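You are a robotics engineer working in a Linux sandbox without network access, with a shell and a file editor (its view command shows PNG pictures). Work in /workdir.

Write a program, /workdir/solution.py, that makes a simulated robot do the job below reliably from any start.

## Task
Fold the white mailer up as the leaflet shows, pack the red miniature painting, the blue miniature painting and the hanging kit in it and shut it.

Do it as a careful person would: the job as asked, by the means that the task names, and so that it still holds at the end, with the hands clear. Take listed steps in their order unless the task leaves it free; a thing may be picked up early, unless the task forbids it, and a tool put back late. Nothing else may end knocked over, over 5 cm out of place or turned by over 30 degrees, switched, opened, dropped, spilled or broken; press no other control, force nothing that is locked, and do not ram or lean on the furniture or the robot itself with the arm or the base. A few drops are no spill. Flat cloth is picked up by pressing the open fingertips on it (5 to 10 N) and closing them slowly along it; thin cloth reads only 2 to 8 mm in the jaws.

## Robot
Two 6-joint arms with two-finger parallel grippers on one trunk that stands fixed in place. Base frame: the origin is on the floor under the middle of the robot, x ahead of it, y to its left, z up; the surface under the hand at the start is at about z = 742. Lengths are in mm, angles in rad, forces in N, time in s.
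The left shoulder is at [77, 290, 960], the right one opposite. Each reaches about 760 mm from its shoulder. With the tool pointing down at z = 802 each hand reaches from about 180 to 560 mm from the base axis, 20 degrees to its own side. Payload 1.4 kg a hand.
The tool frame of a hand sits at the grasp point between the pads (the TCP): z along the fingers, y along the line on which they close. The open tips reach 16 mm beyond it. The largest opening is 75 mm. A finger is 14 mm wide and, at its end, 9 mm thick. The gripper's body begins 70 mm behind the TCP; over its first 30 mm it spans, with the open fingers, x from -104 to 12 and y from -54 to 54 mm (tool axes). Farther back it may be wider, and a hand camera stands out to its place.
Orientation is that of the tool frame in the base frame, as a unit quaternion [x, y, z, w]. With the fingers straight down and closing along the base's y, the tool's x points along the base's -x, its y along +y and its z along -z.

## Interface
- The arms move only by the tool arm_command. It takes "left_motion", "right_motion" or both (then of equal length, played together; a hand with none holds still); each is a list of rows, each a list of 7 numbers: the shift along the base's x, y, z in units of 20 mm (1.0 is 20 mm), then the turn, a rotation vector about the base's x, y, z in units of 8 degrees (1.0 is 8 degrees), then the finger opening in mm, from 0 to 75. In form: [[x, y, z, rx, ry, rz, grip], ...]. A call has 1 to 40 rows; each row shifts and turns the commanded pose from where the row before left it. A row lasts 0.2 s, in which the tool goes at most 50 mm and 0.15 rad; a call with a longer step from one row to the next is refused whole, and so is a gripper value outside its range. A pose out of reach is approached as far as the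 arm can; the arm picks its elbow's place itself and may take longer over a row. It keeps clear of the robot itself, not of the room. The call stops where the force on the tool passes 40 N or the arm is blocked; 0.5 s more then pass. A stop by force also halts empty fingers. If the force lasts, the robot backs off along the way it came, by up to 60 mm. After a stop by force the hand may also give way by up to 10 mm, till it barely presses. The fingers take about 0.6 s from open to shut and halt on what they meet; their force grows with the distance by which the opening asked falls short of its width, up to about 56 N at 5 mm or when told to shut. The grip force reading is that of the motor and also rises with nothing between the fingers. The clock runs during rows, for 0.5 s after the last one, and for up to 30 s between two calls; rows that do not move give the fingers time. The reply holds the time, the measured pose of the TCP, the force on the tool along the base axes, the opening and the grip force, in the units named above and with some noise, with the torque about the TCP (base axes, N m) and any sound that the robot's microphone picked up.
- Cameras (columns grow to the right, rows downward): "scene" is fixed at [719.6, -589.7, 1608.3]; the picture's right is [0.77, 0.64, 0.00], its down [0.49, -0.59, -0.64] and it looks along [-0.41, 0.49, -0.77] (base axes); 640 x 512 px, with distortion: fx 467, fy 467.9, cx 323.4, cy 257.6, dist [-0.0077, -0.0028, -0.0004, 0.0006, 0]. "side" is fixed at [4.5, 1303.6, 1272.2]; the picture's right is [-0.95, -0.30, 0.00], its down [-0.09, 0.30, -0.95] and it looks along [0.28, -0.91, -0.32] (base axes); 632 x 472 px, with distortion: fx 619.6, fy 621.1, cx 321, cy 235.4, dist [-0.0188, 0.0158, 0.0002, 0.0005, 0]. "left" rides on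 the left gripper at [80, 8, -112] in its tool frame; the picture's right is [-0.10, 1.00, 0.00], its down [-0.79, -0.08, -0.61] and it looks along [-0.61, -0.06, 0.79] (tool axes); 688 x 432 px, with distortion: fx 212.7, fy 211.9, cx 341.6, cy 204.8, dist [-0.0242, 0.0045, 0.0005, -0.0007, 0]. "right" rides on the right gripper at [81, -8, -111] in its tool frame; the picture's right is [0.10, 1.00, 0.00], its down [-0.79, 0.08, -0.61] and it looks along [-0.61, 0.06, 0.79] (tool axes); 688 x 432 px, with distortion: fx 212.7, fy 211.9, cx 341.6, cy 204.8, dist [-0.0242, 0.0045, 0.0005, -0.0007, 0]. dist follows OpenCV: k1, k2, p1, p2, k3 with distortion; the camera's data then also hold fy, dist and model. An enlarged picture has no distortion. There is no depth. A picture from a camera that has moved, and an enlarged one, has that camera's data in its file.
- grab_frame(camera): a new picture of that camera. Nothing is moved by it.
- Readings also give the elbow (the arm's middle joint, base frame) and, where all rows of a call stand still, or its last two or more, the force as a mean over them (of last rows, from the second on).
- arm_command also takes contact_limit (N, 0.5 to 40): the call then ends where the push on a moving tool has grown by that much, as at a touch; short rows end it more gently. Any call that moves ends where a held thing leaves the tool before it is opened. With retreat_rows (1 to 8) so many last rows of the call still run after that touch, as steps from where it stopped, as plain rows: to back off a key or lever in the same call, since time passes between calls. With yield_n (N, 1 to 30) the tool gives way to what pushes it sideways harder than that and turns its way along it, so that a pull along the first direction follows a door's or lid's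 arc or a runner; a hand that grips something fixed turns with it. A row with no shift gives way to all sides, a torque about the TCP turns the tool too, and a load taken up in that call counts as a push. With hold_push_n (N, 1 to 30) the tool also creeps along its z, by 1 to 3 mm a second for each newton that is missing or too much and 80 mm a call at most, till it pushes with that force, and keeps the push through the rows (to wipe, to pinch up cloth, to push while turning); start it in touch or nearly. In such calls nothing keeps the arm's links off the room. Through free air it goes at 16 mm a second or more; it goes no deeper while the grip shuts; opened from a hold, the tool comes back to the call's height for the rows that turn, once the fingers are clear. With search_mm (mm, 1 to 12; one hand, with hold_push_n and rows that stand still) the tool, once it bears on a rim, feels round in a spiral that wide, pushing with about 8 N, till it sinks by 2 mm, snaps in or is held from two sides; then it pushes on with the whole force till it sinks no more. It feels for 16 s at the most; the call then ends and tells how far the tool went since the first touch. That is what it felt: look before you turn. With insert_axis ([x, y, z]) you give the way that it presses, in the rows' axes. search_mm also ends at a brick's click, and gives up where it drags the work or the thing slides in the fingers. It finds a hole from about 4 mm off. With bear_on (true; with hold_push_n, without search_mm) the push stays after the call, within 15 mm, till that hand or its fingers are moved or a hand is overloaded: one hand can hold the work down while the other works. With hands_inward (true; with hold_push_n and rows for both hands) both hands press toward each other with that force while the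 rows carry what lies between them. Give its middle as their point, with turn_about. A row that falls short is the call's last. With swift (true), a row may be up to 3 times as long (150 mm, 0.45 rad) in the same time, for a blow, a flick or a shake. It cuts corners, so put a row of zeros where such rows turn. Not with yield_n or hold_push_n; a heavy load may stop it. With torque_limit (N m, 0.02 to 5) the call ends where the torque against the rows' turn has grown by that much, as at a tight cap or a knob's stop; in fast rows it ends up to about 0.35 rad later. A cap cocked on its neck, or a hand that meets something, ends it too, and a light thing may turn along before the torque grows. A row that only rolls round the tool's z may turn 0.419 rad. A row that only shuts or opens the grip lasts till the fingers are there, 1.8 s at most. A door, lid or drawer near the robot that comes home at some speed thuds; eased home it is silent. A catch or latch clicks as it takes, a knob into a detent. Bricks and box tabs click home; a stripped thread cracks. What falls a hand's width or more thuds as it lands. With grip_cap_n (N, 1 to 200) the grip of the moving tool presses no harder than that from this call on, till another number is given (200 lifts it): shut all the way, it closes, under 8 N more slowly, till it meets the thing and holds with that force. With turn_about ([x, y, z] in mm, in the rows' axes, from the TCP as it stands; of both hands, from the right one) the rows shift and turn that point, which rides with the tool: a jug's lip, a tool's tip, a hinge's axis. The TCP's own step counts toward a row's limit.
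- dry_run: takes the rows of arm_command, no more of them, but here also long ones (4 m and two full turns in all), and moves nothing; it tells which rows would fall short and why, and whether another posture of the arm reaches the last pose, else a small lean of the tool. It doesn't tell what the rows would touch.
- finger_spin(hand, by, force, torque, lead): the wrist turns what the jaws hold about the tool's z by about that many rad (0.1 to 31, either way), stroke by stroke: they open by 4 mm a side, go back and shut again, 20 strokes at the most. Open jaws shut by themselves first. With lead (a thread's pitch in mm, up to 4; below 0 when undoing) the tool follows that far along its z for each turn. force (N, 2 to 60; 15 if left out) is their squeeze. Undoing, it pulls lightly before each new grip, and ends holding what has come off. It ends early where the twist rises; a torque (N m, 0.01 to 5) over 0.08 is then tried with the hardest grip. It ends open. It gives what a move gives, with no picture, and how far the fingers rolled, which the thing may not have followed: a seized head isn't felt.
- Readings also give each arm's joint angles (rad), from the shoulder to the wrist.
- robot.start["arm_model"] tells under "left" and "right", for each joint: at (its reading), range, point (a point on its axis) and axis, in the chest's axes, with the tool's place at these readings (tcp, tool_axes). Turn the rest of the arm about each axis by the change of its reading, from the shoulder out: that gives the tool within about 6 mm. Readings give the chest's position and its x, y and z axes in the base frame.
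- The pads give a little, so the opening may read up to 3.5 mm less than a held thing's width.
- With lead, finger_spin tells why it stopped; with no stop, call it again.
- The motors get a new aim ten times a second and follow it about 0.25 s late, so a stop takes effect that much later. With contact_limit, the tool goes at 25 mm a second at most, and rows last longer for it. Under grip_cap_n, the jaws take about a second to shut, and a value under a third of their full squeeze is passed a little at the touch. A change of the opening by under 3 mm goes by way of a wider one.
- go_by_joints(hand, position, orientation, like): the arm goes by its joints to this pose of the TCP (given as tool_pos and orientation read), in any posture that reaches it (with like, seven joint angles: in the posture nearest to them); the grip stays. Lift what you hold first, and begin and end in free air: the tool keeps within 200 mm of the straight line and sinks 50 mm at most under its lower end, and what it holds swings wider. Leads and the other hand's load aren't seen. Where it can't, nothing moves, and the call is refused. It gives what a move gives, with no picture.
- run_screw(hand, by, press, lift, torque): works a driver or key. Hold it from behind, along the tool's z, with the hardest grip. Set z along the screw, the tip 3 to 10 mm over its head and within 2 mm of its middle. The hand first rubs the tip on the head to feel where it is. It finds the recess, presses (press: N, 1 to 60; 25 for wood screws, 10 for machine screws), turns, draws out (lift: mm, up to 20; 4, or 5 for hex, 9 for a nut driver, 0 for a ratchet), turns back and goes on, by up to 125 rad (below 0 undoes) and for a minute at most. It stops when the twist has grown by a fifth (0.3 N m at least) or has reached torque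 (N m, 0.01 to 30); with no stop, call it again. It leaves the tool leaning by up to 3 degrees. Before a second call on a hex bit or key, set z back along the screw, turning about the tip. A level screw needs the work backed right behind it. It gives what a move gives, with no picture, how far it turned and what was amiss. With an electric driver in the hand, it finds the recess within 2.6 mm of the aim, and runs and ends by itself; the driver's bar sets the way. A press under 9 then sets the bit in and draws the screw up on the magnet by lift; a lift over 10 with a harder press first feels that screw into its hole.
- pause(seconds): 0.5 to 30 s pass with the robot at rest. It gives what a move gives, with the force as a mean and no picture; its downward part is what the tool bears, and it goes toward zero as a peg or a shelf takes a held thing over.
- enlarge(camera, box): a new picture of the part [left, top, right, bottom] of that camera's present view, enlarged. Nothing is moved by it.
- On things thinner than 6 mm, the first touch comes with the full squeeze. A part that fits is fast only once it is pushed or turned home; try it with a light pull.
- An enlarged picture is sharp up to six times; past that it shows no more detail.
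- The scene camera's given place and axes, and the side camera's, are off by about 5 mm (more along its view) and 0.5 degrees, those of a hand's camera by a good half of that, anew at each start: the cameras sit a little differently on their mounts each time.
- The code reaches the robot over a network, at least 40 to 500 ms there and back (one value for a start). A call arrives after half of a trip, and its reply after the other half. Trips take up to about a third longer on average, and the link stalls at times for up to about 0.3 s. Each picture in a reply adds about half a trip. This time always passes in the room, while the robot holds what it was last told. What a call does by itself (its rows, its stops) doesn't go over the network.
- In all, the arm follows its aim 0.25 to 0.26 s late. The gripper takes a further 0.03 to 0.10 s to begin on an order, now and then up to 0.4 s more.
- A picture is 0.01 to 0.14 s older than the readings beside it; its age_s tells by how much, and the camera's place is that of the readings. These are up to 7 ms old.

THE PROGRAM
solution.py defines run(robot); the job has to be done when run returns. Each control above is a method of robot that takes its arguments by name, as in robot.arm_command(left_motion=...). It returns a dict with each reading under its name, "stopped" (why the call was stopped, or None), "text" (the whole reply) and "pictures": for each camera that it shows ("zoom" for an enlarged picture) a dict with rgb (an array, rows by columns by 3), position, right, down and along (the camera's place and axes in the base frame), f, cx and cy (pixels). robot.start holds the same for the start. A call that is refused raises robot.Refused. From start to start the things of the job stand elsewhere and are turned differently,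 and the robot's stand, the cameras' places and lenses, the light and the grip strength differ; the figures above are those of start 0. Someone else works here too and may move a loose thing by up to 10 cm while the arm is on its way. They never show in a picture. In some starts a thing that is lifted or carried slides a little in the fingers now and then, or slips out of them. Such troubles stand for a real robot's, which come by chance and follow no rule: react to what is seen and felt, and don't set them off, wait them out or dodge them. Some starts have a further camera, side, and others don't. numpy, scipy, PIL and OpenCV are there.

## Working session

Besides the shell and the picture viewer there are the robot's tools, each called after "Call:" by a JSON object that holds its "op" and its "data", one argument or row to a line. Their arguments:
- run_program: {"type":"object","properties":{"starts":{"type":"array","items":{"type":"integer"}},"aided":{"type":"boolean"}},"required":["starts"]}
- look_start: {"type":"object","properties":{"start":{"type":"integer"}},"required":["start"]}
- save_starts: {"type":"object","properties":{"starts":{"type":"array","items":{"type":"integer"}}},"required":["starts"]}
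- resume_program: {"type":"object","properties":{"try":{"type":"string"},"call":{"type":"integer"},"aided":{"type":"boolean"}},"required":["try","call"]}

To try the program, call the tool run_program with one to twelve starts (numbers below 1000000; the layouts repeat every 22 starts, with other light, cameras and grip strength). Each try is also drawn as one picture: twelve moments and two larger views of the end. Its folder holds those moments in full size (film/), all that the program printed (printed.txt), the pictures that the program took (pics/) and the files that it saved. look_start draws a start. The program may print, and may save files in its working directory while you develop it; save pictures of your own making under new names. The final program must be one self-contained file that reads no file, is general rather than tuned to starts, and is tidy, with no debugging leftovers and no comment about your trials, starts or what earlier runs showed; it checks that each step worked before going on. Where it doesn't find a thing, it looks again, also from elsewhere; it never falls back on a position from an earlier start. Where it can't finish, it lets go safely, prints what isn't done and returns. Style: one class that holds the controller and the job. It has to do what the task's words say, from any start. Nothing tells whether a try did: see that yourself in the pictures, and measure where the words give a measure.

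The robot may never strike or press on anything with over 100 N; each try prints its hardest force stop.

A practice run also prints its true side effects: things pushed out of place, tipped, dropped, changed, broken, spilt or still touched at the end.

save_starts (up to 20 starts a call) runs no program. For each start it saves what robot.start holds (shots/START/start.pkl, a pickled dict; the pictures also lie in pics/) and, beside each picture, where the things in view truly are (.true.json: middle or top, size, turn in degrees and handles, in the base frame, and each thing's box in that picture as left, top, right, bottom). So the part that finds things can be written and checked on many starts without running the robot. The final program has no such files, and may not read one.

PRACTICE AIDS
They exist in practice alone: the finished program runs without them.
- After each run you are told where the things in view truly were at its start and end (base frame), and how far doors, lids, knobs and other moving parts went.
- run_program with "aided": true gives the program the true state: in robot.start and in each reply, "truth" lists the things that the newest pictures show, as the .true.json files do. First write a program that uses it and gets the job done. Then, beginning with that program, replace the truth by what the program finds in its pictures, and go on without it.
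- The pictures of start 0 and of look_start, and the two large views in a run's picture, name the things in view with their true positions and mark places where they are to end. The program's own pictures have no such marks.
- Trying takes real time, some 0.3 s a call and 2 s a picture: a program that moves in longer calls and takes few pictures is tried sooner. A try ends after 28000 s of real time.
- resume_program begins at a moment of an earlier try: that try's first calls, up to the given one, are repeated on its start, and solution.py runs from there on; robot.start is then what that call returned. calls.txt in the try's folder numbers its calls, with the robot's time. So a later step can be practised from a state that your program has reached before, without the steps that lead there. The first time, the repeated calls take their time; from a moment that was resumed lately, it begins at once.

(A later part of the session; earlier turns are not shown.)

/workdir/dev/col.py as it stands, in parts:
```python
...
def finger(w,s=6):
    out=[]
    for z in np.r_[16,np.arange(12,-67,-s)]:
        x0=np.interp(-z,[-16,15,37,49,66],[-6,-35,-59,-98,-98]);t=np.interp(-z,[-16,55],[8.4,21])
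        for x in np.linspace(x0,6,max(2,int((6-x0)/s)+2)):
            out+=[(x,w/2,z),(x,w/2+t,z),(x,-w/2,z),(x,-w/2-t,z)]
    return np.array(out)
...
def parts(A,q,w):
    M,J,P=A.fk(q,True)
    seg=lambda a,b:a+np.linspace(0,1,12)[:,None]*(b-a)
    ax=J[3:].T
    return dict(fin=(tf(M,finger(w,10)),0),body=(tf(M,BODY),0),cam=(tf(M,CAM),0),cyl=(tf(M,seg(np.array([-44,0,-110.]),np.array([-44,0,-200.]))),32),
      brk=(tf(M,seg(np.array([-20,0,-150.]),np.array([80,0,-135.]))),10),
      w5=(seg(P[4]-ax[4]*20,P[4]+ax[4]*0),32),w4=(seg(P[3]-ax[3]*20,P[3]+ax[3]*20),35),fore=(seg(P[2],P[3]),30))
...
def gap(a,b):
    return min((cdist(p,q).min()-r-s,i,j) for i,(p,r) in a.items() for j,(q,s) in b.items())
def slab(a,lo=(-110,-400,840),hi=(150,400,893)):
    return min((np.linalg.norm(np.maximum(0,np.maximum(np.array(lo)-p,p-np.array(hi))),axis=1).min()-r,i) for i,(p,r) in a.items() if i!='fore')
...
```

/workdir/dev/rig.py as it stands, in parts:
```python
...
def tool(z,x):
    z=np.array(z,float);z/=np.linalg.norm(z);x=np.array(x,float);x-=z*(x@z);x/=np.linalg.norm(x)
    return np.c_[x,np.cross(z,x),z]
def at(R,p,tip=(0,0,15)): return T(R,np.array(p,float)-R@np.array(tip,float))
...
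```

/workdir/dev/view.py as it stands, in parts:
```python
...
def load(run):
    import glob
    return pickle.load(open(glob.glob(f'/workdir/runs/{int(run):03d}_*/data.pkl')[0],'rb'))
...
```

Call:
{"op": "resume_program", "data": {
  "try": "026_start33",
  "call": 50,
  "aided": true
}}

```text
start 33: the program ran to its end; ended at 168 s after 29 calls; force stops 0; side effects: art mailer front is still touched; picture: runs/027_start33/film.png
truly, at the start (base frame, mm): white mailer middle [418.0, 12.0, 743.0], turned -104.0 degrees; red miniature painting middle [507.0, 312.0, 750.0], turned -134.0 degrees; white mailer inside top [422.0, 11.0, 745.0], turned -104.0 degrees; blue miniature painting middle [572.0, 193.0, 750.0], turned -17.0 degrees; hanging kit middle [402.0, -290.0, 750.0], turned 173.0 degrees; white mailer right front ear middle [301.0, -78.0, 743.0], turned to -0.0 degrees (shut 90.0, open 0.0); white mailer right outer wall middle [387.0, -114.0, 743.0], turned to -0.0 degrees (shut 90.0, open 0.0); white mailer right wall top middle [377.0, -153.0, 743.0], turned to 0.0 degrees (shut 90.0, open 0.0); white mailer front wall middle [328.0, 34.0, 743.0], turned to 0.0 degrees (shut 90.0, open 0.0); white mailer right inner wall middle [368.0, -191.0, 743.0], turned to 0.0 degrees (shut 90.0, open 0.0); white mailer right back ear middle [479.0, -122.0, 743.0], turned to 0.0 degrees (shut 90.0, open 0.0); white mailer back wall middle [508.0, -11.0, 743.0], turned to -0.0 degrees (shut 90.0, open 0.0); white mailer left front ear middle [356.0, 146.0, 743.0], turned to -0.0 degrees (shut 90.0, open 0.0); white mailer left outer wall middle [449.0, 138.0, 743.0], turned to -0.0 degrees (shut 90.0, open 0.0); white mailer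 right lid wing middle [570.0, -138.0, 743.0], turned to 0.0 degrees (shut 90.0, open 0.0); white mailer left back ear middle [534.0, 102.0, 743.0], turned to 0.0 degrees (shut 90.0, open 0.0)
truly, at the end (base frame, mm): white mailer middle [416.0, 5.0, 744.0], turned -103.0 degrees; red miniature painting middle [507.0, 312.0, 750.0], turned -134.0 degrees; white mailer inside top [420.0, 4.0, 745.0], turned -103.0 degrees; blue miniature painting middle [572.0, 193.0, 750.0], turned -17.0 degrees; hanging kit middle [402.0, -290.0, 750.0], turned 173.0 degrees; white mailer right front ear middle [303.0, -80.0, 761.0], turned to 44.2 degrees (shut 90.0, open 0.0); white mailer front wall middle [326.0, 25.0, 743.0], turned to 0.0 degrees (shut 90.0, open 0.0); white mailer left front ear middle [353.0, 137.0, 744.0], turned to 0.1 degrees (shut 90.0, open 0.0); white mailer right outer wall middle [387.0, -122.0, 744.0], turned to 0.0 degrees (shut 90.0, open 0.0); white mailer left outer wall middle [446.0, 131.0, 744.0], turned to 0.0 degrees (shut 90.0, open 0.0); white mailer right wall top middle [378.0, -161.0, 744.0], turned to -0.0 degrees (shut 90.0, open 0.0); white mailer left wall top middle [455.0, 170.0, 744.0], turned to -0.0 degrees (shut 90.0, open 0.0); white mailer right inner wall middle [369.0, -199.0, 744.0], turned to -0.0 degrees (shut 90.0, open 0.0); white mailer left inner wall middle [463.0, 208.0, 744.0], turned to -0.0 degrees (shut 90.0, open 0.0); white mailer back wall middle [507.0, -16.0, 744.0], turned to -0.1 degrees (shut 90.0, open 0.0); white mailer left back ear middle [532.0, 96.0, 744.0], turned to -0.0 degrees (shut 90.0, open 0.0)
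truly, parts that move: white mailer right front ear turns from 90 (shut) to 0 (open) degrees: -0 at the start, -0 to 172 on the way, 44.2 at the end; white mailer right outer wall turns from 90 (shut) to 0 (open) degrees: -0 at the start, -0 to 0.1 on the way, 0 at the end; white mailer right wall top turns from 90 (shut) to 0 (open) degrees: 0 at the start, 0 to 0 on the way, -0 at the end; white mailer front wall turns from 90 (shut) to 0 (open) degrees: 0 at the start, 0 to 0.1 on the way, 0 at the end; white mailer right inner wall turns from 90 (shut) to 0 (open) degrees: 0 at the start, 0 to 0 on the way, -0 at the end; white mailer right back ear turns from 90 (shut) to 0 (open) degrees: 0 at the start, 0 to 0 on the way, 0 at the end; white mailer back wall turns from 90 (shut) to 0 (open) degrees: -0 at the start, -0.1 to -0 on the way, -0.1 at the end; white mailer left front ear turns from 90 (shut) to 0 (open) degrees: -0 at the start, -0 to 0.1 on the way, 0.1 at the end
```

```bash
cd /workdir; ./v 4:12 4 450
```

```text
/workdir/runs/027_start33
resumed  74.1 93.8
170 [ 52.  -82.6  11.7] [-2.  -2.9  2.1] 166.4
after 30 s [109.4 -83.1  35.5] [ 1.2  1.4 -0.6] 100.7
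170 [ 52.1 -81.6  11.4] [-1.5 -2.3  2.2] 167.4
repeat [109.9 -83.5  34.5] [ 0.9  1.6 -1. ] 100.7
flat [ 51.8 -81.7   7.3] [ 1.4 -1.2 20. ] 172.0
after flat [110.  -84.   34.3] [ 3.3  2.5 -0.5] 102.7
bent back [101.8 -84.   38.9] [-1.5 -0.1  0. ] 64.8
free [ 69.3 -81.   42.7] [ 5.3  2.3 -1.2] 82.7
bent back [116.6 -82.4  26.7] [ 4.3  4.  -1.2] 37.7
free [ 70.2 -80.6  42.1] [-4.  -2.1  0.4] 69.1
bent back [123.2 -82.   10.5] [ 2.9  2.8 -0.2] 13.5
free [ 71.1 -80.6  42.3] [-1.7 -2.5  1.5] 44.2
```

```bash
cd /workdir/dev; cat > card.py <<'E'
from col import *
def _sym(h): return h+[(-x,y) for x,y in h[::-1]]
RIGHT={ # name: parent, hinge point, axis, outline
 'fe':('F',(90,0),(0,-1),[(90,-127.5),(117.5,-125.8),(142.2,-111.8),(142.2,-64.2),(138.3,-60.3),(90,-60.3)]),
 'be':('B',(90,0),(0,-1),[(90,60.3),(138.3,60.3),(142.2,64.2),(142.2,111.8),(117.5,125.8),(90,127.5)]),
 'ow':('base',(93.5,0),(0,-1),[(93.5,-58),(166.5,-58),(166.5,58),(93.5,58)]),
 'wt':('ow',(166.5,0),(0,-1),[(166.5,-53.7),(173,-53.7),(173,53.7),(166.5,53.7)]),
 'iw':('wt',(173,0),(0,-1),[(173,-53.5),(244,-50.7),(244,50.7),(173,53.5)]),
 'lw':('L',(83,0),(0,-1),[(83,132.8),(92.7,134.3),(105,139),(121,150.6),(135,164.8),(146,179.6),(145.8,210.8),(83,233.6)])}
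PAN={'base':(None,(0,0),(1,0),_sym([(93.5,-56.5),(93.5,56.5)])),
 'F':('base',(0,-56.5),(-1,0),_sym([(90,-129.6),(90,-56.5)])),
 'B':('base',(0,56.5),(1,0),_sym([(90,56.5),(90,130)])),
 'L':('B',(0,130),(1,0),_sym([(83,130),(83,240.5)])),
 'T':('L',(0,240.5),(1,0),_sym([(77.3,240.5),(77.3,286.3),(71.3,300.7),(55,307.3)]))}
for s,c in((1,'r'),(-1,'l')):
    for k,(p,h,a,o) in RIGHT.items():
        PAN[c+k]=(c+p if p in RIGHT else p,(s*h[0],0),(0,s*a[1]),[(s*x,y) for x,y in o][::s])
def frames(ang):
    out={}
    for k,(p,h,a,o) in PAN.items():
        if p is None: out[k]=T(np.eye(3),[0,0,1.4]);continue
        R=rv(np.radians(ang.get(k,0))*np.r_[a,0.]);h=np.r_[h,0.]
        out[k]=out[p]@T(R,h-R@h)
    return out
def pdist(F,o,X):
    Y=(X-F[:3,3])@F[:3,:3];o=np.array(o,float);e=np.roll(o,-1,0)-o
    d=Y[:,None,:2]-o[None];t=np.clip((d*e).sum(2)/(e*e).sum(1),0,1)
    dd=np.linalg.norm(d-t[...,None]*e,axis=2).min(1)
    ins=((e[:,0]*d[...,1]-e[:,1]*d[...,0])>=0).all(1)
    return np.hypot(np.where(ins,0,dd),Y[:,2])-1.4
R0=tool([0,0,-1],[0,-1,0])
def ori(t=0,p=0,r=0): return Ry(t)@Rx(p)@Rz(r)@R0
def mirror(G): return np.diag([-1.,1,1,1])@G@np.diag([1.,-1,1,1])
ST=pickle.load(open('/workdir/shots/0/start.pkl','rb'))
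ARM={h:Arm(ST['arm_model'][h],np.array(ST['chest position'])) for h in('left','right')}
def MM(cx=385): return T(Rz(-90),[cx,0,742.3])
def hand(h,G,w,M):
    q,e=ARM[h].ik(M@G,ST[h+'_joint angles'],50)
    if e>1:return None
    P=parts(ARM[h],q,w);P['fin']=(tf(M@G,finger(w,5)),0);return P
def check(h,G,w,ang={},other=None,skip=(),M=None):
    "dict of clearances"
    M=MM() if M is None else M;P=hand(h,G,w,M)
    if P is None:return {'ik':-1}
    Mi=np.linalg.inv(M);F=frames(ang);out={'slab':slab(P,(-110,-400,840),(145,400,873))[0]-18}
    out['table']=min(tf(Mi,p)[:,2].min()-r for k,(p,r) in P.items() if k!='fin')
    for k in PAN:
        if k in skip or abs(F[k][2,2]-1)<1e-6:continue
        for j,(p,r) in P.items():
            d=pdist(F[k],PAN[k][3],tf(Mi,p)).min()-r-(6 if j in('body','cam') else 0)
            if d<out.get(k,(1e9,))[0]:out[k]=(d,j)
    out={(k+'/'+v[1] if isinstance(v,tuple) else k):(v[0] if isinstance(v,tuple) else v) for k,v in out.items()}
    if other is not None:
        O=hand('left' if h=='right' else 'right',other[0],other[1],M)
        out['other']=-99 if O is None else gap(P,O)[0]-15
    return out
def brief(c,lim=12): return ' '.join(f'{k}:{v:.0f}' for k,v in c.items() if v<lim) or 'ok'
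def scan(f,a,b):
    "f(i,j) -> clearance dict"
    print('     '+''.join(f'{j:>11}' for j in b))
    for i in a:
        row=''
        for j in b:
            c=f(i,j);k=min(c,key=c.get);row+=f"{'.' if k=='ik' else 'ok' if c[k]>12 else k[:7]+str(round(c[k])):>11}"
        print(f'{i:>5}'+row)
E
cat > t11.py <<'E'
from card import *
TA=tuple(R0.T@[-46,0,-16])
for cx in (360,390):
  M=MM(cx);print('cx',cx)
  print('P2 back ear: rows t, cols p');scan(lambda t,p:check('right',at(ori(t,p),[65,85,-20],TA),75,M=M),(0,-20,-30,-40),(0,10,20,30,40))
  print('P2 side');scan(lambda t,p:check('right',at(ori(t,p),[164,0,-20],TA),75,M=M),(0,-20,-30,-40),(0,10,20,30,40))
  print('P2 front ear');scan(lambda t,p:check('right',at(ori(t,p),[65,-85,-20],TA),75,M=M),(0,-20,-30,-40),(-10,0,10,20,30))
  for r in (90,-90):
    print('P2 front wall: rows p, cols t; roll',r);scan(lambda p,t:check('right',at(Rx(p)@Ry(t)@Rz(r)@R0,[50,-46,-20],tuple((Rz(r)@R0).T@[0,46,-16])),75,M=M),(0,-20,-30,-40),(0,10,20,30,40))
E
python3 t11.py
```

```text
cx 360
P2 back ear: rows t, cols p
               0         10         20         30         40
    0         ok         ok         ok         ok     table8
  -20         ok         ok         ok         ok         ok
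  -30          .         ok         ok         ok         ok
  -40          .          .         ok         ok         ok
P2 side
               0         10         20         30         40
    0         ok         ok         ok         ok     table8
  -20         ok         ok         ok         ok         ok
  -30         ok         ok         ok         ok         ok
  -40         ok         ok         ok         ok         ok
P2 front ear
             -10          0         10         20         30
    0         ok      slab9    slab-16    slab-24    slab-16
  -20         ok      slab9    slab-16    slab-25    slab-22
  -30         ok      slab9    slab-16    slab-25    slab-22
  -40         ok      slab9    slab-16    slab-25    slab-19
P2 front wall: rows p, cols t; roll 90
               0         10         20         30         40
    0         ok         ok         ok         ok     table8
  -20         ok         ok         ok         ok         ok
  -30         ok         ok         ok         ok         ok
  -40         ok         ok         ok         ok         ok
P2 front wall: rows p, cols t; roll -90
               0         10         20         30         40
    0          .          .          .          .          .
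  -20          .          .          .          .          .
  -30          .          .          .          .          .
  -40         ok         ok    table10    table-8   table-26
cx 390
P2 back ear: rows t, cols p
               0         10         20         30         40
    0         ok         ok         ok         ok     table8
  -20          .         ok         ok         ok         ok
  -30          .         ok         ok         ok         ok
  -40          .          .         ok         ok         ok
P2 side
               0         10         20         30         40
    0         ok         ok         ok         ok     table8
  -20         ok         ok         ok         ok         ok
  -30         ok         ok         ok         ok         ok
  -40         ok         ok         ok         ok         ok
P2 front ear
             -10          0         10         20         30
    0         ok         ok         ok     slab-4      slab3
  -20         ok         ok         ok     slab-7     slab-5
  -30         ok         ok         ok     slab-7     slab-7
  -40          .         ok         ok     slab-7     slab-8
P2 front wall: rows p, cols t; roll 90
               0         10         20         30         40
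    0         ok         ok         ok         ok     table8
  -20         ok         ok         ok         ok         ok
  -30         ok         ok         ok         ok         ok
  -40          .         ok         ok         ok         ok
P2 front wall: rows p, cols t; roll -90
               0         10         20         30         40
    0          .          .          .          .          .
  -20          .          .          .          .          .
  -30          .          .         ok    table-5   table-25
  -40         ok         ok    table10    table-8   table-26
```

```bash
cd /workdir; ls; ls dev; ls runs | tail -5; wc -l dev/*.py; cat solution.py
```

```text
dev
pics
runs
shots
solution.py
start0
summ.py
v
__pycache__
cal33.pkl
cal37.pkl
card.py
col.py
dry.pkl
geo.py
lib.py
outl.py
rect.py
rig.py
t1.py
t10.py
t11.py
t2.py
t3.py
t4.py
t5.py
t6.py
t7.py
t8.py
t9.py
view.py
023_start33
024_start33
025_start33
026_start33
027_start33
   65 dev/card.py
   46 dev/col.py
   43 dev/geo.py
   93 dev/lib.py
   13 dev/outl.py
   18 dev/rect.py
   94 dev/rig.py
    8 dev/t1.py
   14 dev/t10.py
    9 dev/t11.py
   13 dev/t2.py
   27 dev/t3.py
   14 dev/t4.py
   17 dev/t5.py
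   28 dev/t6.py
   19 dev/t7.py
   14 dev/t8.py
   17 dev/t9.py
   22 dev/view.py
  574 total
import sys; sys.path.insert(0,'/workdir/dev')
from rig import *
def run(robot):
    d=Rig(robot,None,33,26)
    try: job(d)
    finally: d.save()
def job(d):
    R0=tool([0,0,-1],[0,-1,0]); tipA=tuple(R0.T@[-46,0,-16]);tipB=tuple(R0.T@[37.5,0,-16])
    def rep(tag,tip=tipB):
        ang,M=d.truth('right');r=d.last
        print(tag,d.tipq('right',tip)[:3],np.array(r['right_ft_force']),ang.get('rfe'))
    Y=-82
    Q=lambda x,z,t,tip=tipB:at(Ry(t)@R0,[x,Y,z],tip)
    C=lambda a,r=40:Q(90+r*np.cos(np.radians(a)),2+r*np.sin(np.radians(a)),15)
    def sweep(a,b):d.mv(right=[C(x) for x in np.linspace(a,b,6)],step=12)
    sweep(70,170);rep('170');d.r.pause(seconds=30);sweep(170,60);rep('after 30 s')
    sweep(60,170);sweep(170,80);sweep(80,170);rep('170');sweep(170,60);rep('repeat')
    sweep(60,170);d.mv(right=Q(60,-25,15));rep('flat');d.mv(right=C(170));sweep(170,60);rep('after flat')
    # bend back with the leading finger
    for x,z in((105,40),(122,28),(128,12)):
        d.mv(right=[Q(70,42,-10,tipA),Q(x-8,z+4,-10,tipA),Q(x,z,-10,tipA)],step=10);rep('bent back',tipA)
        d.mv(right=[Q(x-8,z+10,-10,tipA),Q(70,42,-10,tipA)],step=10);rep('free',tipA)
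```

```bash
cd /workdir; cat dev/lib.py dev/rig.py dev/card.py dev/col.py dev/geo.py; cat v; cat dev/view.py
```

```text
import numpy as np, pickle, cv2, time
from scipy.spatial.transform import Rotation as Rot
np.set_printoptions(precision=1,suppress=True,linewidth=160)
def rv(v): return cv2.Rodrigues(np.array(v,float))[0]
def logR(R): return Rot.from_matrix(R).as_rotvec()
def Rz(d): return rv([0,0,np.radians(d)])
def Rx(d): return rv([np.radians(d),0,0])
def Ry(d): return rv([0,np.radians(d),0])
DOWN=np.diag([-1.,1,-1])
def T(R,p):
    M=np.eye(4);M[:3,:3]=R;M[:3,3]=p;return M
def camT(p):
    R=np.array([p['right'],p['down'],p['along']]).T
    u,_,v=np.linalg.svd(R);return T(u@v,p['position'])
def project(p,X,C=None):
    C=camT(p) if C is None else C
    Y=(np.atleast_2d(X)-C[:3,3])@C[:3,:3]
    x,y=Y[:,0]/Y[:,2],Y[:,1]/Y[:,2]
    if 'dist' in p:
        k1,k2,p1,p2,k3=p['dist'];r=x*x+y*y;g=1+k1*r+k2*r*r+k3*r**3
        x,y=x*g+2*p1*x*y+p2*(r+2*x*x),y*g+p1*(r+2*y*y)+2*p2*x*y
    return np.c_[p['f']*x+p['cx'],p.get('fy',p['f'])*y+p['cy']]
class Arm:
    def __init__(s,model,chest):
        s.at=np.array(model['at']);s.rng=np.array(model['range']);s.pt=np.array(model['point'])+chest;s.ax=np.array(model['axis'])
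        R=np.array(model['tool_axes']).T;u,_,v=np.linalg.svd(R)
        s.T0=T(u@v,np.array(model['tcp'])+chest);s.J=[0,1,3,4,5,6]
    def fk(s,q,jac=False):
        M=np.eye(4);A=[];P=[]
        for j in s.J:
            a=s.ax[j]/np.linalg.norm(s.ax[j])
            A.append(M[:3,:3]@a);P.append(M[:3,:3]@s.pt[j]+M[:3,3])
            R=rv(a*(q[j]-s.at[j]));M=M@T(R,s.pt[j]-R@s.pt[j])
        M=M@s.T0
        if jac:
            A=np.array(A);P=np.array(P)
            return M,np.vstack([np.cross(A,M[:3,3]-P).T,A.T]),P
        return M
    def ik(s,G,q0,n=40):
        q=np.array(q0,float)
        for i in range(n):
            M,J,_=s.fk(q,True)
            e=np.r_[G[:3,3]-M[:3,3],200*logR(G[:3,:3]@M[:3,:3].T)];J[3:]*=200
            if np.linalg.norm(e)<0.05:break
            d=np.linalg.solve(J.T@J+25*np.eye(6),J.T@e);d*=min(1,0.4/np.abs(d).max())
            q[s.J]+=d;q=np.clip(q,s.rng[:,0]+.05,s.rng[:,1]-.05);q[2]=0
        return q,np.linalg.norm(e)
class Dev:
    def __init__(s,robot,model=None):
        s.r=robot;s.last=robot.start;s.log=[];s.pics=[]
        st=robot.start
        if 'arm_model' not in st: st=model
        s.arm={h:Arm(st['arm_model'][h],np.array(st['chest position'])) for h in('left','right')}
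        s.cmd={h:s.pose(h) for h in('left','right')};s.grip={h:min(75,s.last[h+'_width']) for h in s.cmd}
    def pose(s,h,r=None):
        r=r or s.last
        return T(Rot.from_quat(r[h+'_orientation']).as_matrix(),r[h+'_tool_pos'])
    def rows(s,h,goals,step=25,turn=0.12):
        out=[];A=s.cmd[h];g=s.grip[h]
        for G in goals:
            if isinstance(G,tuple):G,g=G
            d=G[:3,3]-A[:3,3];w=logR(G[:3,:3]@A[:3,:3].T)
            n=int(max(1,np.ceil(np.linalg.norm(d)/step),np.ceil(np.linalg.norm(w)/turn)))
            out+=[[*(d/n/20),*(np.degrees(w)/n/8),g]]*n;A=G
        return out
    def send(s,rows,tag='',quiet=False,**kw):
        n=max(len(v) for v in rows.values())
        for h in rows: rows[h]=rows[h]+[[0]*6+[rows[h][-1][6]]]*(n-len(rows[h]))
        for i in range(0,n,40):
            r=s.r.arm_command(**{h+'_motion':[[float(x) for x in w] for w in v[i:i+40]] for h,v in rows.items()},**kw);s.last=r
            for h,v in rows.items():
                for w in v[i:i+40]:
                    s.cmd[h]=T(rv(np.radians(np.array(w[3:6])*8))@s.cmd[h][:3,:3],s.cmd[h][:3,3]+20*np.array(w[:3]));s.grip[h]=w[6]
            if r['stopped']:
                for h in rows:s.cmd[h]=s.pose(h)
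                break
        s.log.append((tag,{k:v for k,v in r.items() if k!='pictures'},{h:s.cmd[h].copy() for h in s.cmd},dict(s.grip),getattr(s,'M',None)))
        if not quiet or r['stopped']:
            print(f"[{r['time']}] {tag}",*[f"{h[0]}:{np.array(r[h+'_tool_pos'])} e{s.pose(h)[:3,3]-s.cmd[h][:3,3]} F{np.array(r.get(h+'_mean force',r[h+'_ft_force']))} w{r[h+'_width']}" for h in rows],r['stopped'] or '',[l for l in r['text'].split('\n') if 'sound' in l or 'short' in l or 'hear' in l] or '')
        return r
    def go(s,left=None,right=None,tag='',step=25,turn=0.12,**kw):
        rows={h:s.rows(h,g if isinstance(g,list) else [g],step,turn) for h,g in(('left',left),('right',right)) if g is not None}
        return s.send(rows,tag,**kw)
    def pic(s,cam,box=None,tag=''):
        r=s.r.grab_frame(camera=cam) if box is None else s.r.enlarge(camera=cam,box=[int(b) for b in box])
        p=list(r['pictures'].values())[0];p=dict(p,cam=cam,tag=tag,truth=r.get('truth'),state={k:v for k,v in s.last.items() if k not in('pictures','truth','text')})
        s.pics.append(p);return p
    def zoom_at(s,cam,X,size,tag=''):
        p=s.fixed[cam];u=project(p,X)[0];d=np.linalg.norm(np.array(X)-p['position']);w=size*p['f']/d/2
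        H,W=p['rgb'].shape[:2];h=w*H/W
        u=np.clip(u,[w,h],[W-w,H-h])
        return s.pic(cam,[u[0]-w,u[1]-h,u[0]+w,u[1]+h],tag)
    def save(s): pickle.dump(dict(log=s.log,pics=s.pics),open('data.pkl','wb'))
from geo import *
import sys,os
SH={'front wall':'F','back wall':'B','lid':'L','lid flap':'T','tuck flap':'T'}
def short(n):
    n=n.replace('white mailer','').strip()
    return SH.get(n,''.join(w[0] for w in n.split()))
def grav(A,q):
    M,J,P=A.fk(q,True);g=np.array([0,0,-1.]);c=M[:3,3]-M[:3,2]*110-M[:3,0]*44
    W=np.array([(c-P[j])+(j<3)*(P[3]-P[j])+(j<2)*(P[2]-P[j])*1.3 for j in range(6)])
    return (J[3:].T*np.cross(W,g)).sum(1)/100
def truefk(A,q,x,tau=None):
    qq=np.array(q,float);qq[A.J]+=np.radians(x[:6]+x[12:18]*(grav(A,q) if tau is None else tau))
    R=rv(np.radians(x[18:21]));c=np.array([400,0,742.])
    return T(R,c-R@c+x[21:24])@A.fk(qq)
class Rig(Dev):
    strict=True
    def __init__(s,robot,cal=None,start=None,prev=None):
        s.out=open('log.txt','w');sys.stdout=s.out
        st=pickle.load(open(f'/workdir/shots/{start}/start.pkl','rb'))
        super().__init__(robot,st);s.fixed=st['pictures']
        s.arm={h:Arm(st['arm_model'][h],np.array(st['chest position'])) for h in('left','right')}
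        s.off=cal or pickle.load(open(f'/workdir/dev/cal{start}.pkl','rb'));s.q={h:np.array(s.last[h+'_joint angles']) for h in s.arm};s.M=np.eye(4);s.ang={}
        if prev:
            import glob
            D=pickle.load(open(glob.glob(f'/workdir/runs/{prev:03d}_*/data.pkl')[0],'rb'))
            L=min(D['log'],key=lambda l:abs(l[1]['time']-robot.start['time'])*.3+sum(np.linalg.norm(np.subtract(l[1][h+'_tool_pos'],robot.start.get(h+'_tool_pos',l[1][h+'_tool_pos']))) for h in s.arm))
            s.cmd={h:v.copy() for h,v in L[2].items()};s.grip=dict(L[3]);s.M=L[4].copy();s.last=dict(L[1],**robot.start)
            s.q={h:np.array(s.last[h+'_joint angles']) for h in s.arm};print('resumed',L[0],L[1]['time'],robot.start['time'])
    def true(s,h):
        A=s.arm[h];q=A.ik(s.pose(h),s.last[h+'_joint angles'],3)[0];return truefk(A,q,s.off[h])
    def tocmd(s,h,G):
        A=s.arm[h];q=s.q[h].copy();q[3]=max(q[3],.5);C=G
        for i in range(3):
            q,e=A.ik(C,q);C=G@np.linalg.inv(truefk(A,q,s.off[h]))@A.fk(q)
        s.q[h]=q.copy()
        if e>1: raise Exception(f'IK short {h} {e:.1f} {q} {G}')
        return C
    def mv(s,left=None,right=None,tag='',fix=0,**kw):
        "goals in the mailer frame"
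        G={}
        for h,g in(('left',left),('right',right)):
            if g is None:continue
            g=g if isinstance(g,list) else [g]
            G[h]=[(s.tocmd(h,s.M@x[0]),x[1]) if isinstance(x,tuple) else s.tocmd(h,s.M@x) for x in g]
        r=s.go(**G,tag=tag,quiet=True,**kw)
        for i in range(fix):
            N={}
            for h in G:
                g=G[h][-1];g=g[0] if isinstance(g,tuple) else g
                N[h]=s.cmd[h].copy();N[h][:3,3]+=g[:3,3]-s.pose(h)[:3,3]
            r=s.go(**N,tag=tag,quiet=True)
        if tag or r['stopped'] or 'short by' in r['text']: s.rep(tag,G)
        if 'short by' in r['text'] and s.strict: raise Exception('shortfall')
        return r
    def rep(s,tag,hands=('left','right')):
        r=s.last;Mi=np.linalg.inv(s.M)
        print(f"[{r['time']}] {tag}",*[f"{h[0]}:{(Mi@s.true(h))[:3,3]} e{Mi[:3,:3]@(s.pose(h)[:3,3]-s.cmd[h][:3,3])} F{Mi[:3,:3]@np.array(r.get(h+'_mean force',r[h+'_ft_force']))} w{r[h+'_width']}" for h in hands],r['stopped'] or '',[l for l in r['text'].split('\n') if 'sound' in l or 'short' in l or 'hear' in l] or '')
    def see(s,X=(0,0,30),size=420,cam='scene',tag='',update=False):
        p=s.zoom_at(cam,tf(s.M,X)[0],size,tag) if cam in('scene','side') else s.pic(cam,tag=tag)
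        s.tr(p['truth'],update,len(s.pics)-1);return p
    def tr(s,truth,update=False,n=''):
        if not truth:return
        a={short(t['name']):t['now'] for t in truth if 'now' in t};s.ang.update(a)
        m=[t for t in truth if t['name']=='white mailer']
        if m and update:s.M=T(Rz(m[0]['yaw']),[*m[0]['centre'][:2],742.3])
        print(f'    #{n}',*[f'{k}={v:.0f}' for k,v in sorted(a.items()) if abs(v)>=1],*[f"M{t['centre']} {t['yaw']} tilt{t['tilt']}" for t in m],'| unseen',*[k for k in sorted(s.ang) if k not in a and abs(s.ang[k])>=1])
    def cam_pose(s,h,z=2.0):
        "true tool pose in the mailer frame from the hand camera"
        p=s.pic(h,tag='pose');x=s.off[h];mo=s.off['mount'+h]@T(rv(np.radians(x[6:9])),x[9:12])
        C,n,e,_=fit_cam(p,s.M,z,s.true(h)@mo);return np.linalg.inv(s.M)@C@np.linalg.inv(mo),n,e
    def locate(s,h):
        C,n,e=s.cam_pose(h);M=s.true(h)@np.linalg.inv(C);yaw=np.degrees(np.arctan2(M[1,0],M[0,0]))
        print('  located',M[:3,3],round(yaw,2),n,round(e,2));s.M=T(Rz(yaw),[*M[:2,3],742.3])
    def drag(s,goal,a=(-130,0),b=(130,0),press=22):
        RL=tool([0,0,-1],[0,-1,0]);M0=s.M.copy();D=np.linalg.inv(M0)@goal
        s.mv(left=(at(RL,[*a,25]),0),right=(at(RL,[*b,25]),0),tag='above')
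        s.mv(left=at(RL,[*a,-press]),right=at(RL,[*b,-press]),tag='press',step=10)
        yaw=np.degrees(np.arctan2(D[1,0],D[0,0]));I=[T(Rz(yaw*t),D[:3,3]*t) for t in np.linspace(0,1,9)[1:]]
        s.mv(left=[i@at(RL,[*a,-press]) for i in I],right=[i@at(RL,[*b,-press]) for i in I],tag='drag',step=10)
        s.mv(left=(D@at(RL,[*a,60]),0),right=(D@at(RL,[*b,60]),0),tag='up',step=10);s.M=goal
        s.mv(left=(at(RL,[-150,-40,120]),75),right=(at(RL,[60,-40,120]),75),tag='look');s.locate('right')
    def truth(s,cam):
        p=s.pic(cam);t=p['truth'];m=[x for x in t if x['name']=='white mailer']
        return {short(x['name']):x['now'] for x in t if 'now' in x},(T(Rz(m[0]['yaw']),[*m[0]['centre'][:2],742.3]) if m else None)
    def tipq(s,h,tip):
        P=np.linalg.inv(s.M)@s.true(h);return np.r_[tf(P,tip)[0],np.degrees(np.arcsin(P[:2,2]))]
    def tip(s,h,tip):
        P=np.linalg.inv(s.M)@s.true(h);print('    tip',tf(P,tip)[0],'z',np.degrees(np.arcsin(P[:2,2])))
    def save(s): super().save();s.out.flush()
def tool(z,x):
    z=np.array(z,float);z/=np.linalg.norm(z);x=np.array(x,float);x-=z*(x@z);x/=np.linalg.norm(x)
    return np.c_[x,np.cross(z,x),z]
def at(R,p,tip=(0,0,15)): return T(R,np.array(p,float)-R@np.array(tip,float))
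CAL1={'left':np.radians([0.73,-0.51,0.92,-1.57,1.84,-0.86]),'right':np.radians([-0.33,-0.78,1.79,-2.05,-0.57,-0.19])}
from col import *
def _sym(h): return h+[(-x,y) for x,y in h[::-1]]
RIGHT={ # name: parent, hinge point, axis, outline
 'fe':('F',(90,0),(0,-1),[(90,-127.5),(117.5,-125.8),(142.2,-111.8),(142.2,-64.2),(138.3,-60.3),(90,-60.3)]),
 'be':('B',(90,0),(0,-1),[(90,60.3),(138.3,60.3),(142.2,64.2),(142.2,111.8),(117.5,125.8),(90,127.5)]),
 'ow':('base',(93.5,0),(0,-1),[(93.5,-58),(166.5,-58),(166.5,58),(93.5,58)]),
 'wt':('ow',(166.5,0),(0,-1),[(166.5,-53.7),(173,-53.7),(173,53.7),(166.5,53.7)]),
 'iw':('wt',(173,0),(0,-1),[(173,-53.5),(244,-50.7),(244,50.7),(173,53.5)]),
 'lw':('L',(83,0),(0,-1),[(83,132.8),(92.7,134.3),(105,139),(121,150.6),(135,164.8),(146,179.6),(145.8,210.8),(83,233.6)])}
PAN={'base':(None,(0,0),(1,0),_sym([(93.5,-56.5),(93.5,56.5)])),
 'F':('base',(0,-56.5),(-1,0),_sym([(90,-129.6),(90,-56.5)])),
 'B':('base',(0,56.5),(1,0),_sym([(90,56.5),(90,130)])),
 'L':('B',(0,130),(1,0),_sym([(83,130),(83,240.5)])),
 'T':('L',(0,240.5),(1,0),_sym([(77.3,240.5),(77.3,286.3),(71.3,300.7),(55,307.3)]))}
for s,c in((1,'r'),(-1,'l')):
    for k,(p,h,a,o) in RIGHT.items():
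        PAN[c+k]=(c+p if p in RIGHT else p,(s*h[0],0),(0,s*a[1]),[(s*x,y) for x,y in o][::s])
def frames(ang):
    out={}
    for k,(p,h,a,o) in PAN.items():
        if p is None: out[k]=T(np.eye(3),[0,0,1.4]);continue
        R=rv(np.radians(ang.get(k,0))*np.r_[a,0.]);h=np.r_[h,0.]
        out[k]=out[p]@T(R,h-R@h)
    return out
def pdist(F,o,X):
    Y=(X-F[:3,3])@F[:3,:3];o=np.array(o,float);e=np.roll(o,-1,0)-o
    d=Y[:,None,:2]-o[None];t=np.clip((d*e).sum(2)/(e*e).sum(1),0,1)
    dd=np.linalg.norm(d-t[...,None]*e,axis=2).min(1)
    ins=((e[:,0]*d[...,1]-e[:,1]*d[...,0])>=0).all(1)
    return np.hypot(np.where(ins,0,dd),Y[:,2])-1.4
R0=tool([0,0,-1],[0,-1,0])
def ori(t=0,p=0,r=0): return Ry(t)@Rx(p)@Rz(r)@R0
def mirror(G): return np.diag([-1.,1,1,1])@G@np.diag([1.,-1,1,1])
ST=pickle.load(open('/workdir/shots/0/start.pkl','rb'))
ARM={h:Arm(ST['arm_model'][h],np.array(ST['chest position'])) for h in('left','right')}
def MM(cx=385): return T(Rz(-90),[cx,0,742.3])
def hand(h,G,w,M):
    q,e=ARM[h].ik(M@G,ST[h+'_joint angles'],50)
    if e>1:return None
    P=parts(ARM[h],q,w);P['fin']=(tf(M@G,finger(w,5)),0);return P
def check(h,G,w,ang={},other=None,skip=(),M=None):
    "dict of clearances"
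    M=MM() if M is None else M;P=hand(h,G,w,M)
    if P is None:return {'ik':-1}
    Mi=np.linalg.inv(M);F=frames(ang);out={'slab':slab(P,(-110,-400,840),(145,400,873))[0]-18}
    out['table']=min(tf(Mi,p)[:,2].min()-r for k,(p,r) in P.items() if k!='fin')
    for k in PAN:
        if k in skip or abs(F[k][2,2]-1)<1e-6:continue
        for j,(p,r) in P.items():
            d=pdist(F[k],PAN[k][3],tf(Mi,p)).min()-r-(6 if j in('body','cam') else 0)
            if d<out.get(k,(1e9,))[0]:out[k]=(d,j)
    out={(k+'/'+v[1] if isinstance(v,tuple) else k):(v[0] if isinstance(v,tuple) else v) for k,v in out.items()}
    if other is not None:
        O=hand('left' if h=='right' else 'right',other[0],other[1],M)
        out['other']=-99 if O is None else gap(P,O)[0]-15
    return out
def brief(c,lim=12): return ' '.join(f'{k}:{v:.0f}' for k,v in c.items() if v<lim) or 'ok'
def scan(f,a,b):
    "f(i,j) -> clearance dict"
    print('     '+''.join(f'{j:>11}' for j in b))
    for i in a:
        row=''
        for j in b:
            c=f(i,j);k=min(c,key=c.get);row+=f"{'.' if k=='ik' else 'ok' if c[k]>12 else k[:7]+str(round(c[k])):>11}"
        print(f'{i:>5}'+row)
from rig import *
import itertools
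def boxpts(lo,hi,s=14):
    g=[np.linspace(a,b,max(2,int((b-a)/s)+2)) for a,b in zip(lo,hi)]
    P=np.array(list(itertools.product(*g)));on=((P==lo)|(P==hi)).any(1);return P[on]
def finger(w,s=6):
    out=[]
    for z in np.r_[16,np.arange(12,-67,-s)]:
        x0=np.interp(-z,[-16,15,37,49,66],[-6,-35,-59,-98,-98]);t=np.interp(-z,[-16,55],[8.4,21])
        for x in np.linspace(x0,6,max(2,int((6-x0)/s)+2)):
            out+=[(x,w/2,z),(x,w/2+t,z),(x,-w/2,z),(x,-w/2-t,z)]
    return np.array(out)
BODY=boxpts([-104,-54,-100],[12,54,-70]);CAM=boxpts([73,-20,-137],[103,20,-107])
def parts(A,q,w):
    M,J,P=A.fk(q,True)
    seg=lambda a,b:a+np.linspace(0,1,12)[:,None]*(b-a)
    ax=J[3:].T
    return dict(fin=(tf(M,finger(w,10)),0),body=(tf(M,BODY),0),cam=(tf(M,CAM),0),cyl=(tf(M,seg(np.array([-44,0,-110.]),np.array([-44,0,-200.]))),32),
      brk=(tf(M,seg(np.array([-20,0,-150.]),np.array([80,0,-135.]))),10),
      w5=(seg(P[4]-ax[4]*20,P[4]+ax[4]*0),32),w4=(seg(P[3]-ax[3]*20,P[3]+ax[3]*20),35),fore=(seg(P[2],P[3]),30))
from scipy.spatial.distance import cdist
def gap(a,b):
    return min((cdist(p,q).min()-r-s,i,j) for i,(p,r) in a.items() for j,(q,s) in b.items())
def slab(a,lo=(-110,-400,840),hi=(150,400,893)):
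    return min((np.linalg.norm(np.maximum(0,np.maximum(np.array(lo)-p,p-np.array(hi))),axis=1).min()-r,i) for i,(p,r) in a.items() if i!='fore')
if __name__=='__main__':
    import re,collections
    st=pickle.load(open('/workdir/shots/33/start.pkl','rb'));np.set_printoptions(precision=0)
    A={h:Arm(st['arm_model'][h],np.array(st['chest position'])) for h in('left','right')}
    D=pickle.load(open('dry.pkl','rb'));S=[];res=collections.defaultdict(list);free=[]
    for P,g,t in D:
        m=[int(x) for x in re.findall(r'\(row (\d+):',t)];k=min(m) if m else 40
        if k<=2 or 'joint' in t:continue
        Q={h:parts(A[h],A[h].ik(P[h][k],st[h+'_joint angles'],60)[0],g[h]) for h in P}
        if len(P)==1: S.append((Q['right'],bool(m)))
        elif 'body' not in t:
            d,i,j=gap(Q['left'],Q['right'])
            if m:res[tuple(sorted((i,j)))].append(d)
            else:free.append((round(d),i,j))
    for k,v in res.items():print(k,np.sort(v))
    print(sorted(free)[:40])
    r=least_squares(lambda x:[slab(q,(-110,-400,x[0]),(x[1],400,x[2]))[0]-15 for q,m in S if m],[840,150,893],loss='soft_l1',f_scale=3);print(r.x)
    res=collections.defaultdict(list)
    for q,m in S:
        d,i=slab(q,(-110,-400,r.x[0]),(r.x[1],400,r.x[2]));res[i,m].append(d)
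    for k,v in res.items():print(k,np.sort(v))
from lib import *
HALF=[(0,-118.6),(5.4,-120),(9.6,-124),(11.1,-129.6),(90.3,-129.6),(90.3,-127.5),(117.5,-125.8),(142.2,-111.8),(142.2,-64.2),(138.3,-60.3),(138.3,-58),(166.8,-58),(166.8,-53.7),(244,-50.7),(244,-41),(247,-38.5),(247,-21),(244,-18.5),(244,18.5),(247,21),(247,38.5),(244,41),(244,50.7),(166.8,53.7),(166.8,58),(138.3,58),(138.3,60.3),(142.2,64.2),(142.2,111.8),(117.5,125.8),(90.3,127.6),(90.3,130.2),(82.6,130.2),(82.6,132.8),(92.7,134.3),(105,139),(113,144),(121,150.6),(135,164.8),(146,179.6),(145.8,210.8),(82.6,233.6),(82.6,240.5),(77.3,240.5),(77.3,286.3),(76,293),(71.3,300.7),(64,305.6),(55,307.3)]
OUT=np.array(HALF+[(-x,y) for x,y in HALF[:0:-1]],float)
def samples(poly,step=4):
    P=[];N=[]
    for a,b in zip(poly,np.roll(poly,-1,0)):
        L=np.linalg.norm(b-a)
        if L<5:continue
        n=max(1,int(L/step));t=(np.arange(n)+.5)/n
        P+=list(a+t[:,None]*(b-a));N+=[np.array([(b-a)[1],-(b-a)[0]])/L]*n
    return np.array(P),np.array(N)
def draw(im,u,col=(0,255,0),closed=True):
    if np.abs(u).max()<1e5: cv2.polylines(im,[np.round(u*16).astype(np.int32)],closed,col,1,cv2.LINE_AA,4)
from scipy.optimize import least_squares
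from scipy.ndimage import map_coordinates
SP,SN=samples(OUT)
def tf(M,X): return np.atleast_2d(X)@M[:3,:3].T+M[:3,3]
def edge_match(p,C,X,X2,rng):
    """X on the edge, X2 just outside. returns idx, found px, normals"""
    im=p['rgb'].astype(np.float32);H,W=im.shape[:2]
    u=project(p,X,C);n=project(p,X2,C)-u
    front=((X-C[:3,3])@C[:3,2])>20
    t=project(p,X+np.cross([0,0,1],X2-X),C)-u
    nn=np.c_[t[:,1],-t[:,0]];nn*=np.sign((nn*n).sum(1))[:,None];nn/=np.linalg.norm(nn,axis=1)[:,None]
    ok=front&(u[:,0]>3)&(u[:,0]<W-4)&(u[:,1]>3)&(u[:,1]<H-4)
    s=np.arange(-rng-4,rng+4.01,0.5);Q=u[:,None]+s[None,:,None]*nn[:,None]
    V=np.stack([map_coordinates(im[...,c],[Q[...,1],Q[...,0]],order=1,mode='nearest') for c in range(3)],-1)
    B=V[...,2];wood=(V[...,0]-V[...,2])/(V.sum(-1)+10)
    g=B[:,6:-10]-B[:,10:-6];inner=wood[:,2:-14];outer=wood[:,16:]
    g=np.where((outer>0.10)&(inner<0.08),g,0)
    k=g.argmax(1);i=np.arange(len(k));ok&=(g[i,k]>25)&(k>0)&(k<g.shape[1]-1);k=np.clip(k,1,g.shape[1]-2)
    G=B[:,6:-10]-B[:,10:-6]
    a,b,c=G[i,k-1],G[i,k],G[i,k+1];off=np.clip((a-c)/(2*(a-2*b+c)-1e-6),-1,1)
    d=s[8:-8][k]+off*.5
    return np.where(ok)[0],(u+d[:,None]*nn)[ok],nn[ok]
def fit_cam(p,M,z=2.0,C=None):
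    C=camT(p) if C is None else C
    X=tf(M,np.c_[SP,np.full(len(SP),z)]);X2=tf(M,np.c_[SP+SN,np.full(len(SP),z)])
    for rng in(25,15,8,4,3):
        i,u,n=edge_match(p,C,X,X2,rng)
        f=lambda x:((project(p,X[i],C@T(rv(x[:3]/200),x[3:]))-u)*n).sum(1)
        r=least_squares(f,np.zeros(6),loss='cauchy',f_scale=rng/6);C=C@T(rv(r.x[:3]/200),r.x[3:])
    return C,len(i),np.median(np.abs(r.fun)),(X[i],u,n)
#!/bin/bash
# usage: v [pics] [cols] [w]  -- latest run
r=$(ls -d /workdir/runs/* | tail -1); n=$(basename $r | cut -d_ -f1); echo $r
[ -z "$Q" ] && cat $r/log.txt | tail -${N:-80}
rm -f /tmp/v.png; python3 /workdir/dev/view.py $((10#$n)) "${1:-all}" ${2:-4} ${3:-420}
import sys; sys.path.insert(0,'/workdir/dev')
from lib import *
def load(run):
    import glob
    return pickle.load(open(glob.glob(f'/workdir/runs/{int(run):03d}_*/data.pkl')[0],'rb'))
def sheet(ims,cols=3,w=None,name='/tmp/v.png',labels=None):
    w=w or min(640,1920//cols);h=int(w*max(i.shape[0]/i.shape[1] for i in ims))
    rows=-(-len(ims)//cols);S=np.zeros((rows*h,cols*w,3),np.uint8)
    for k,im in enumerate(ims):
        im=cv2.resize(np.ascontiguousarray(im),(w,min(h,int(w*im.shape[0]/im.shape[1]))),interpolation=cv2.INTER_AREA)
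        cv2.putText(im,str(labels[k] if labels else k),(4,16),0,0.55,(255,255,0),2)
        S[k//cols*h:k//cols*h+im.shape[0],k%cols*w:k%cols*w+w]=im
    cv2.imwrite(name,S[...,::-1])
if __name__=='__main__':
    D=load(sys.argv[1]);P=D['pics']
    idx=list(range(len(P)))
    if len(sys.argv)>2 and sys.argv[2]!='all':
        a=sys.argv[2]
        idx=eval('idx['+a+']') if ':' in a else ([int(x) for x in a.split(',')] if a[0] in '-0123456789' else [i for i in idx if a in P[i]['tag'] or a==P[i]['cam']])
    idx=[i for i in idx if i<len(P)]
    cols=int(sys.argv[3]) if len(sys.argv)>3 else 3
    sheet([P[i]['rgb'] for i in idx],cols,int(sys.argv[4]) if len(sys.argv)>4 else None,labels=[f"{i} {P[i]['tag']}" for i in idx])
```

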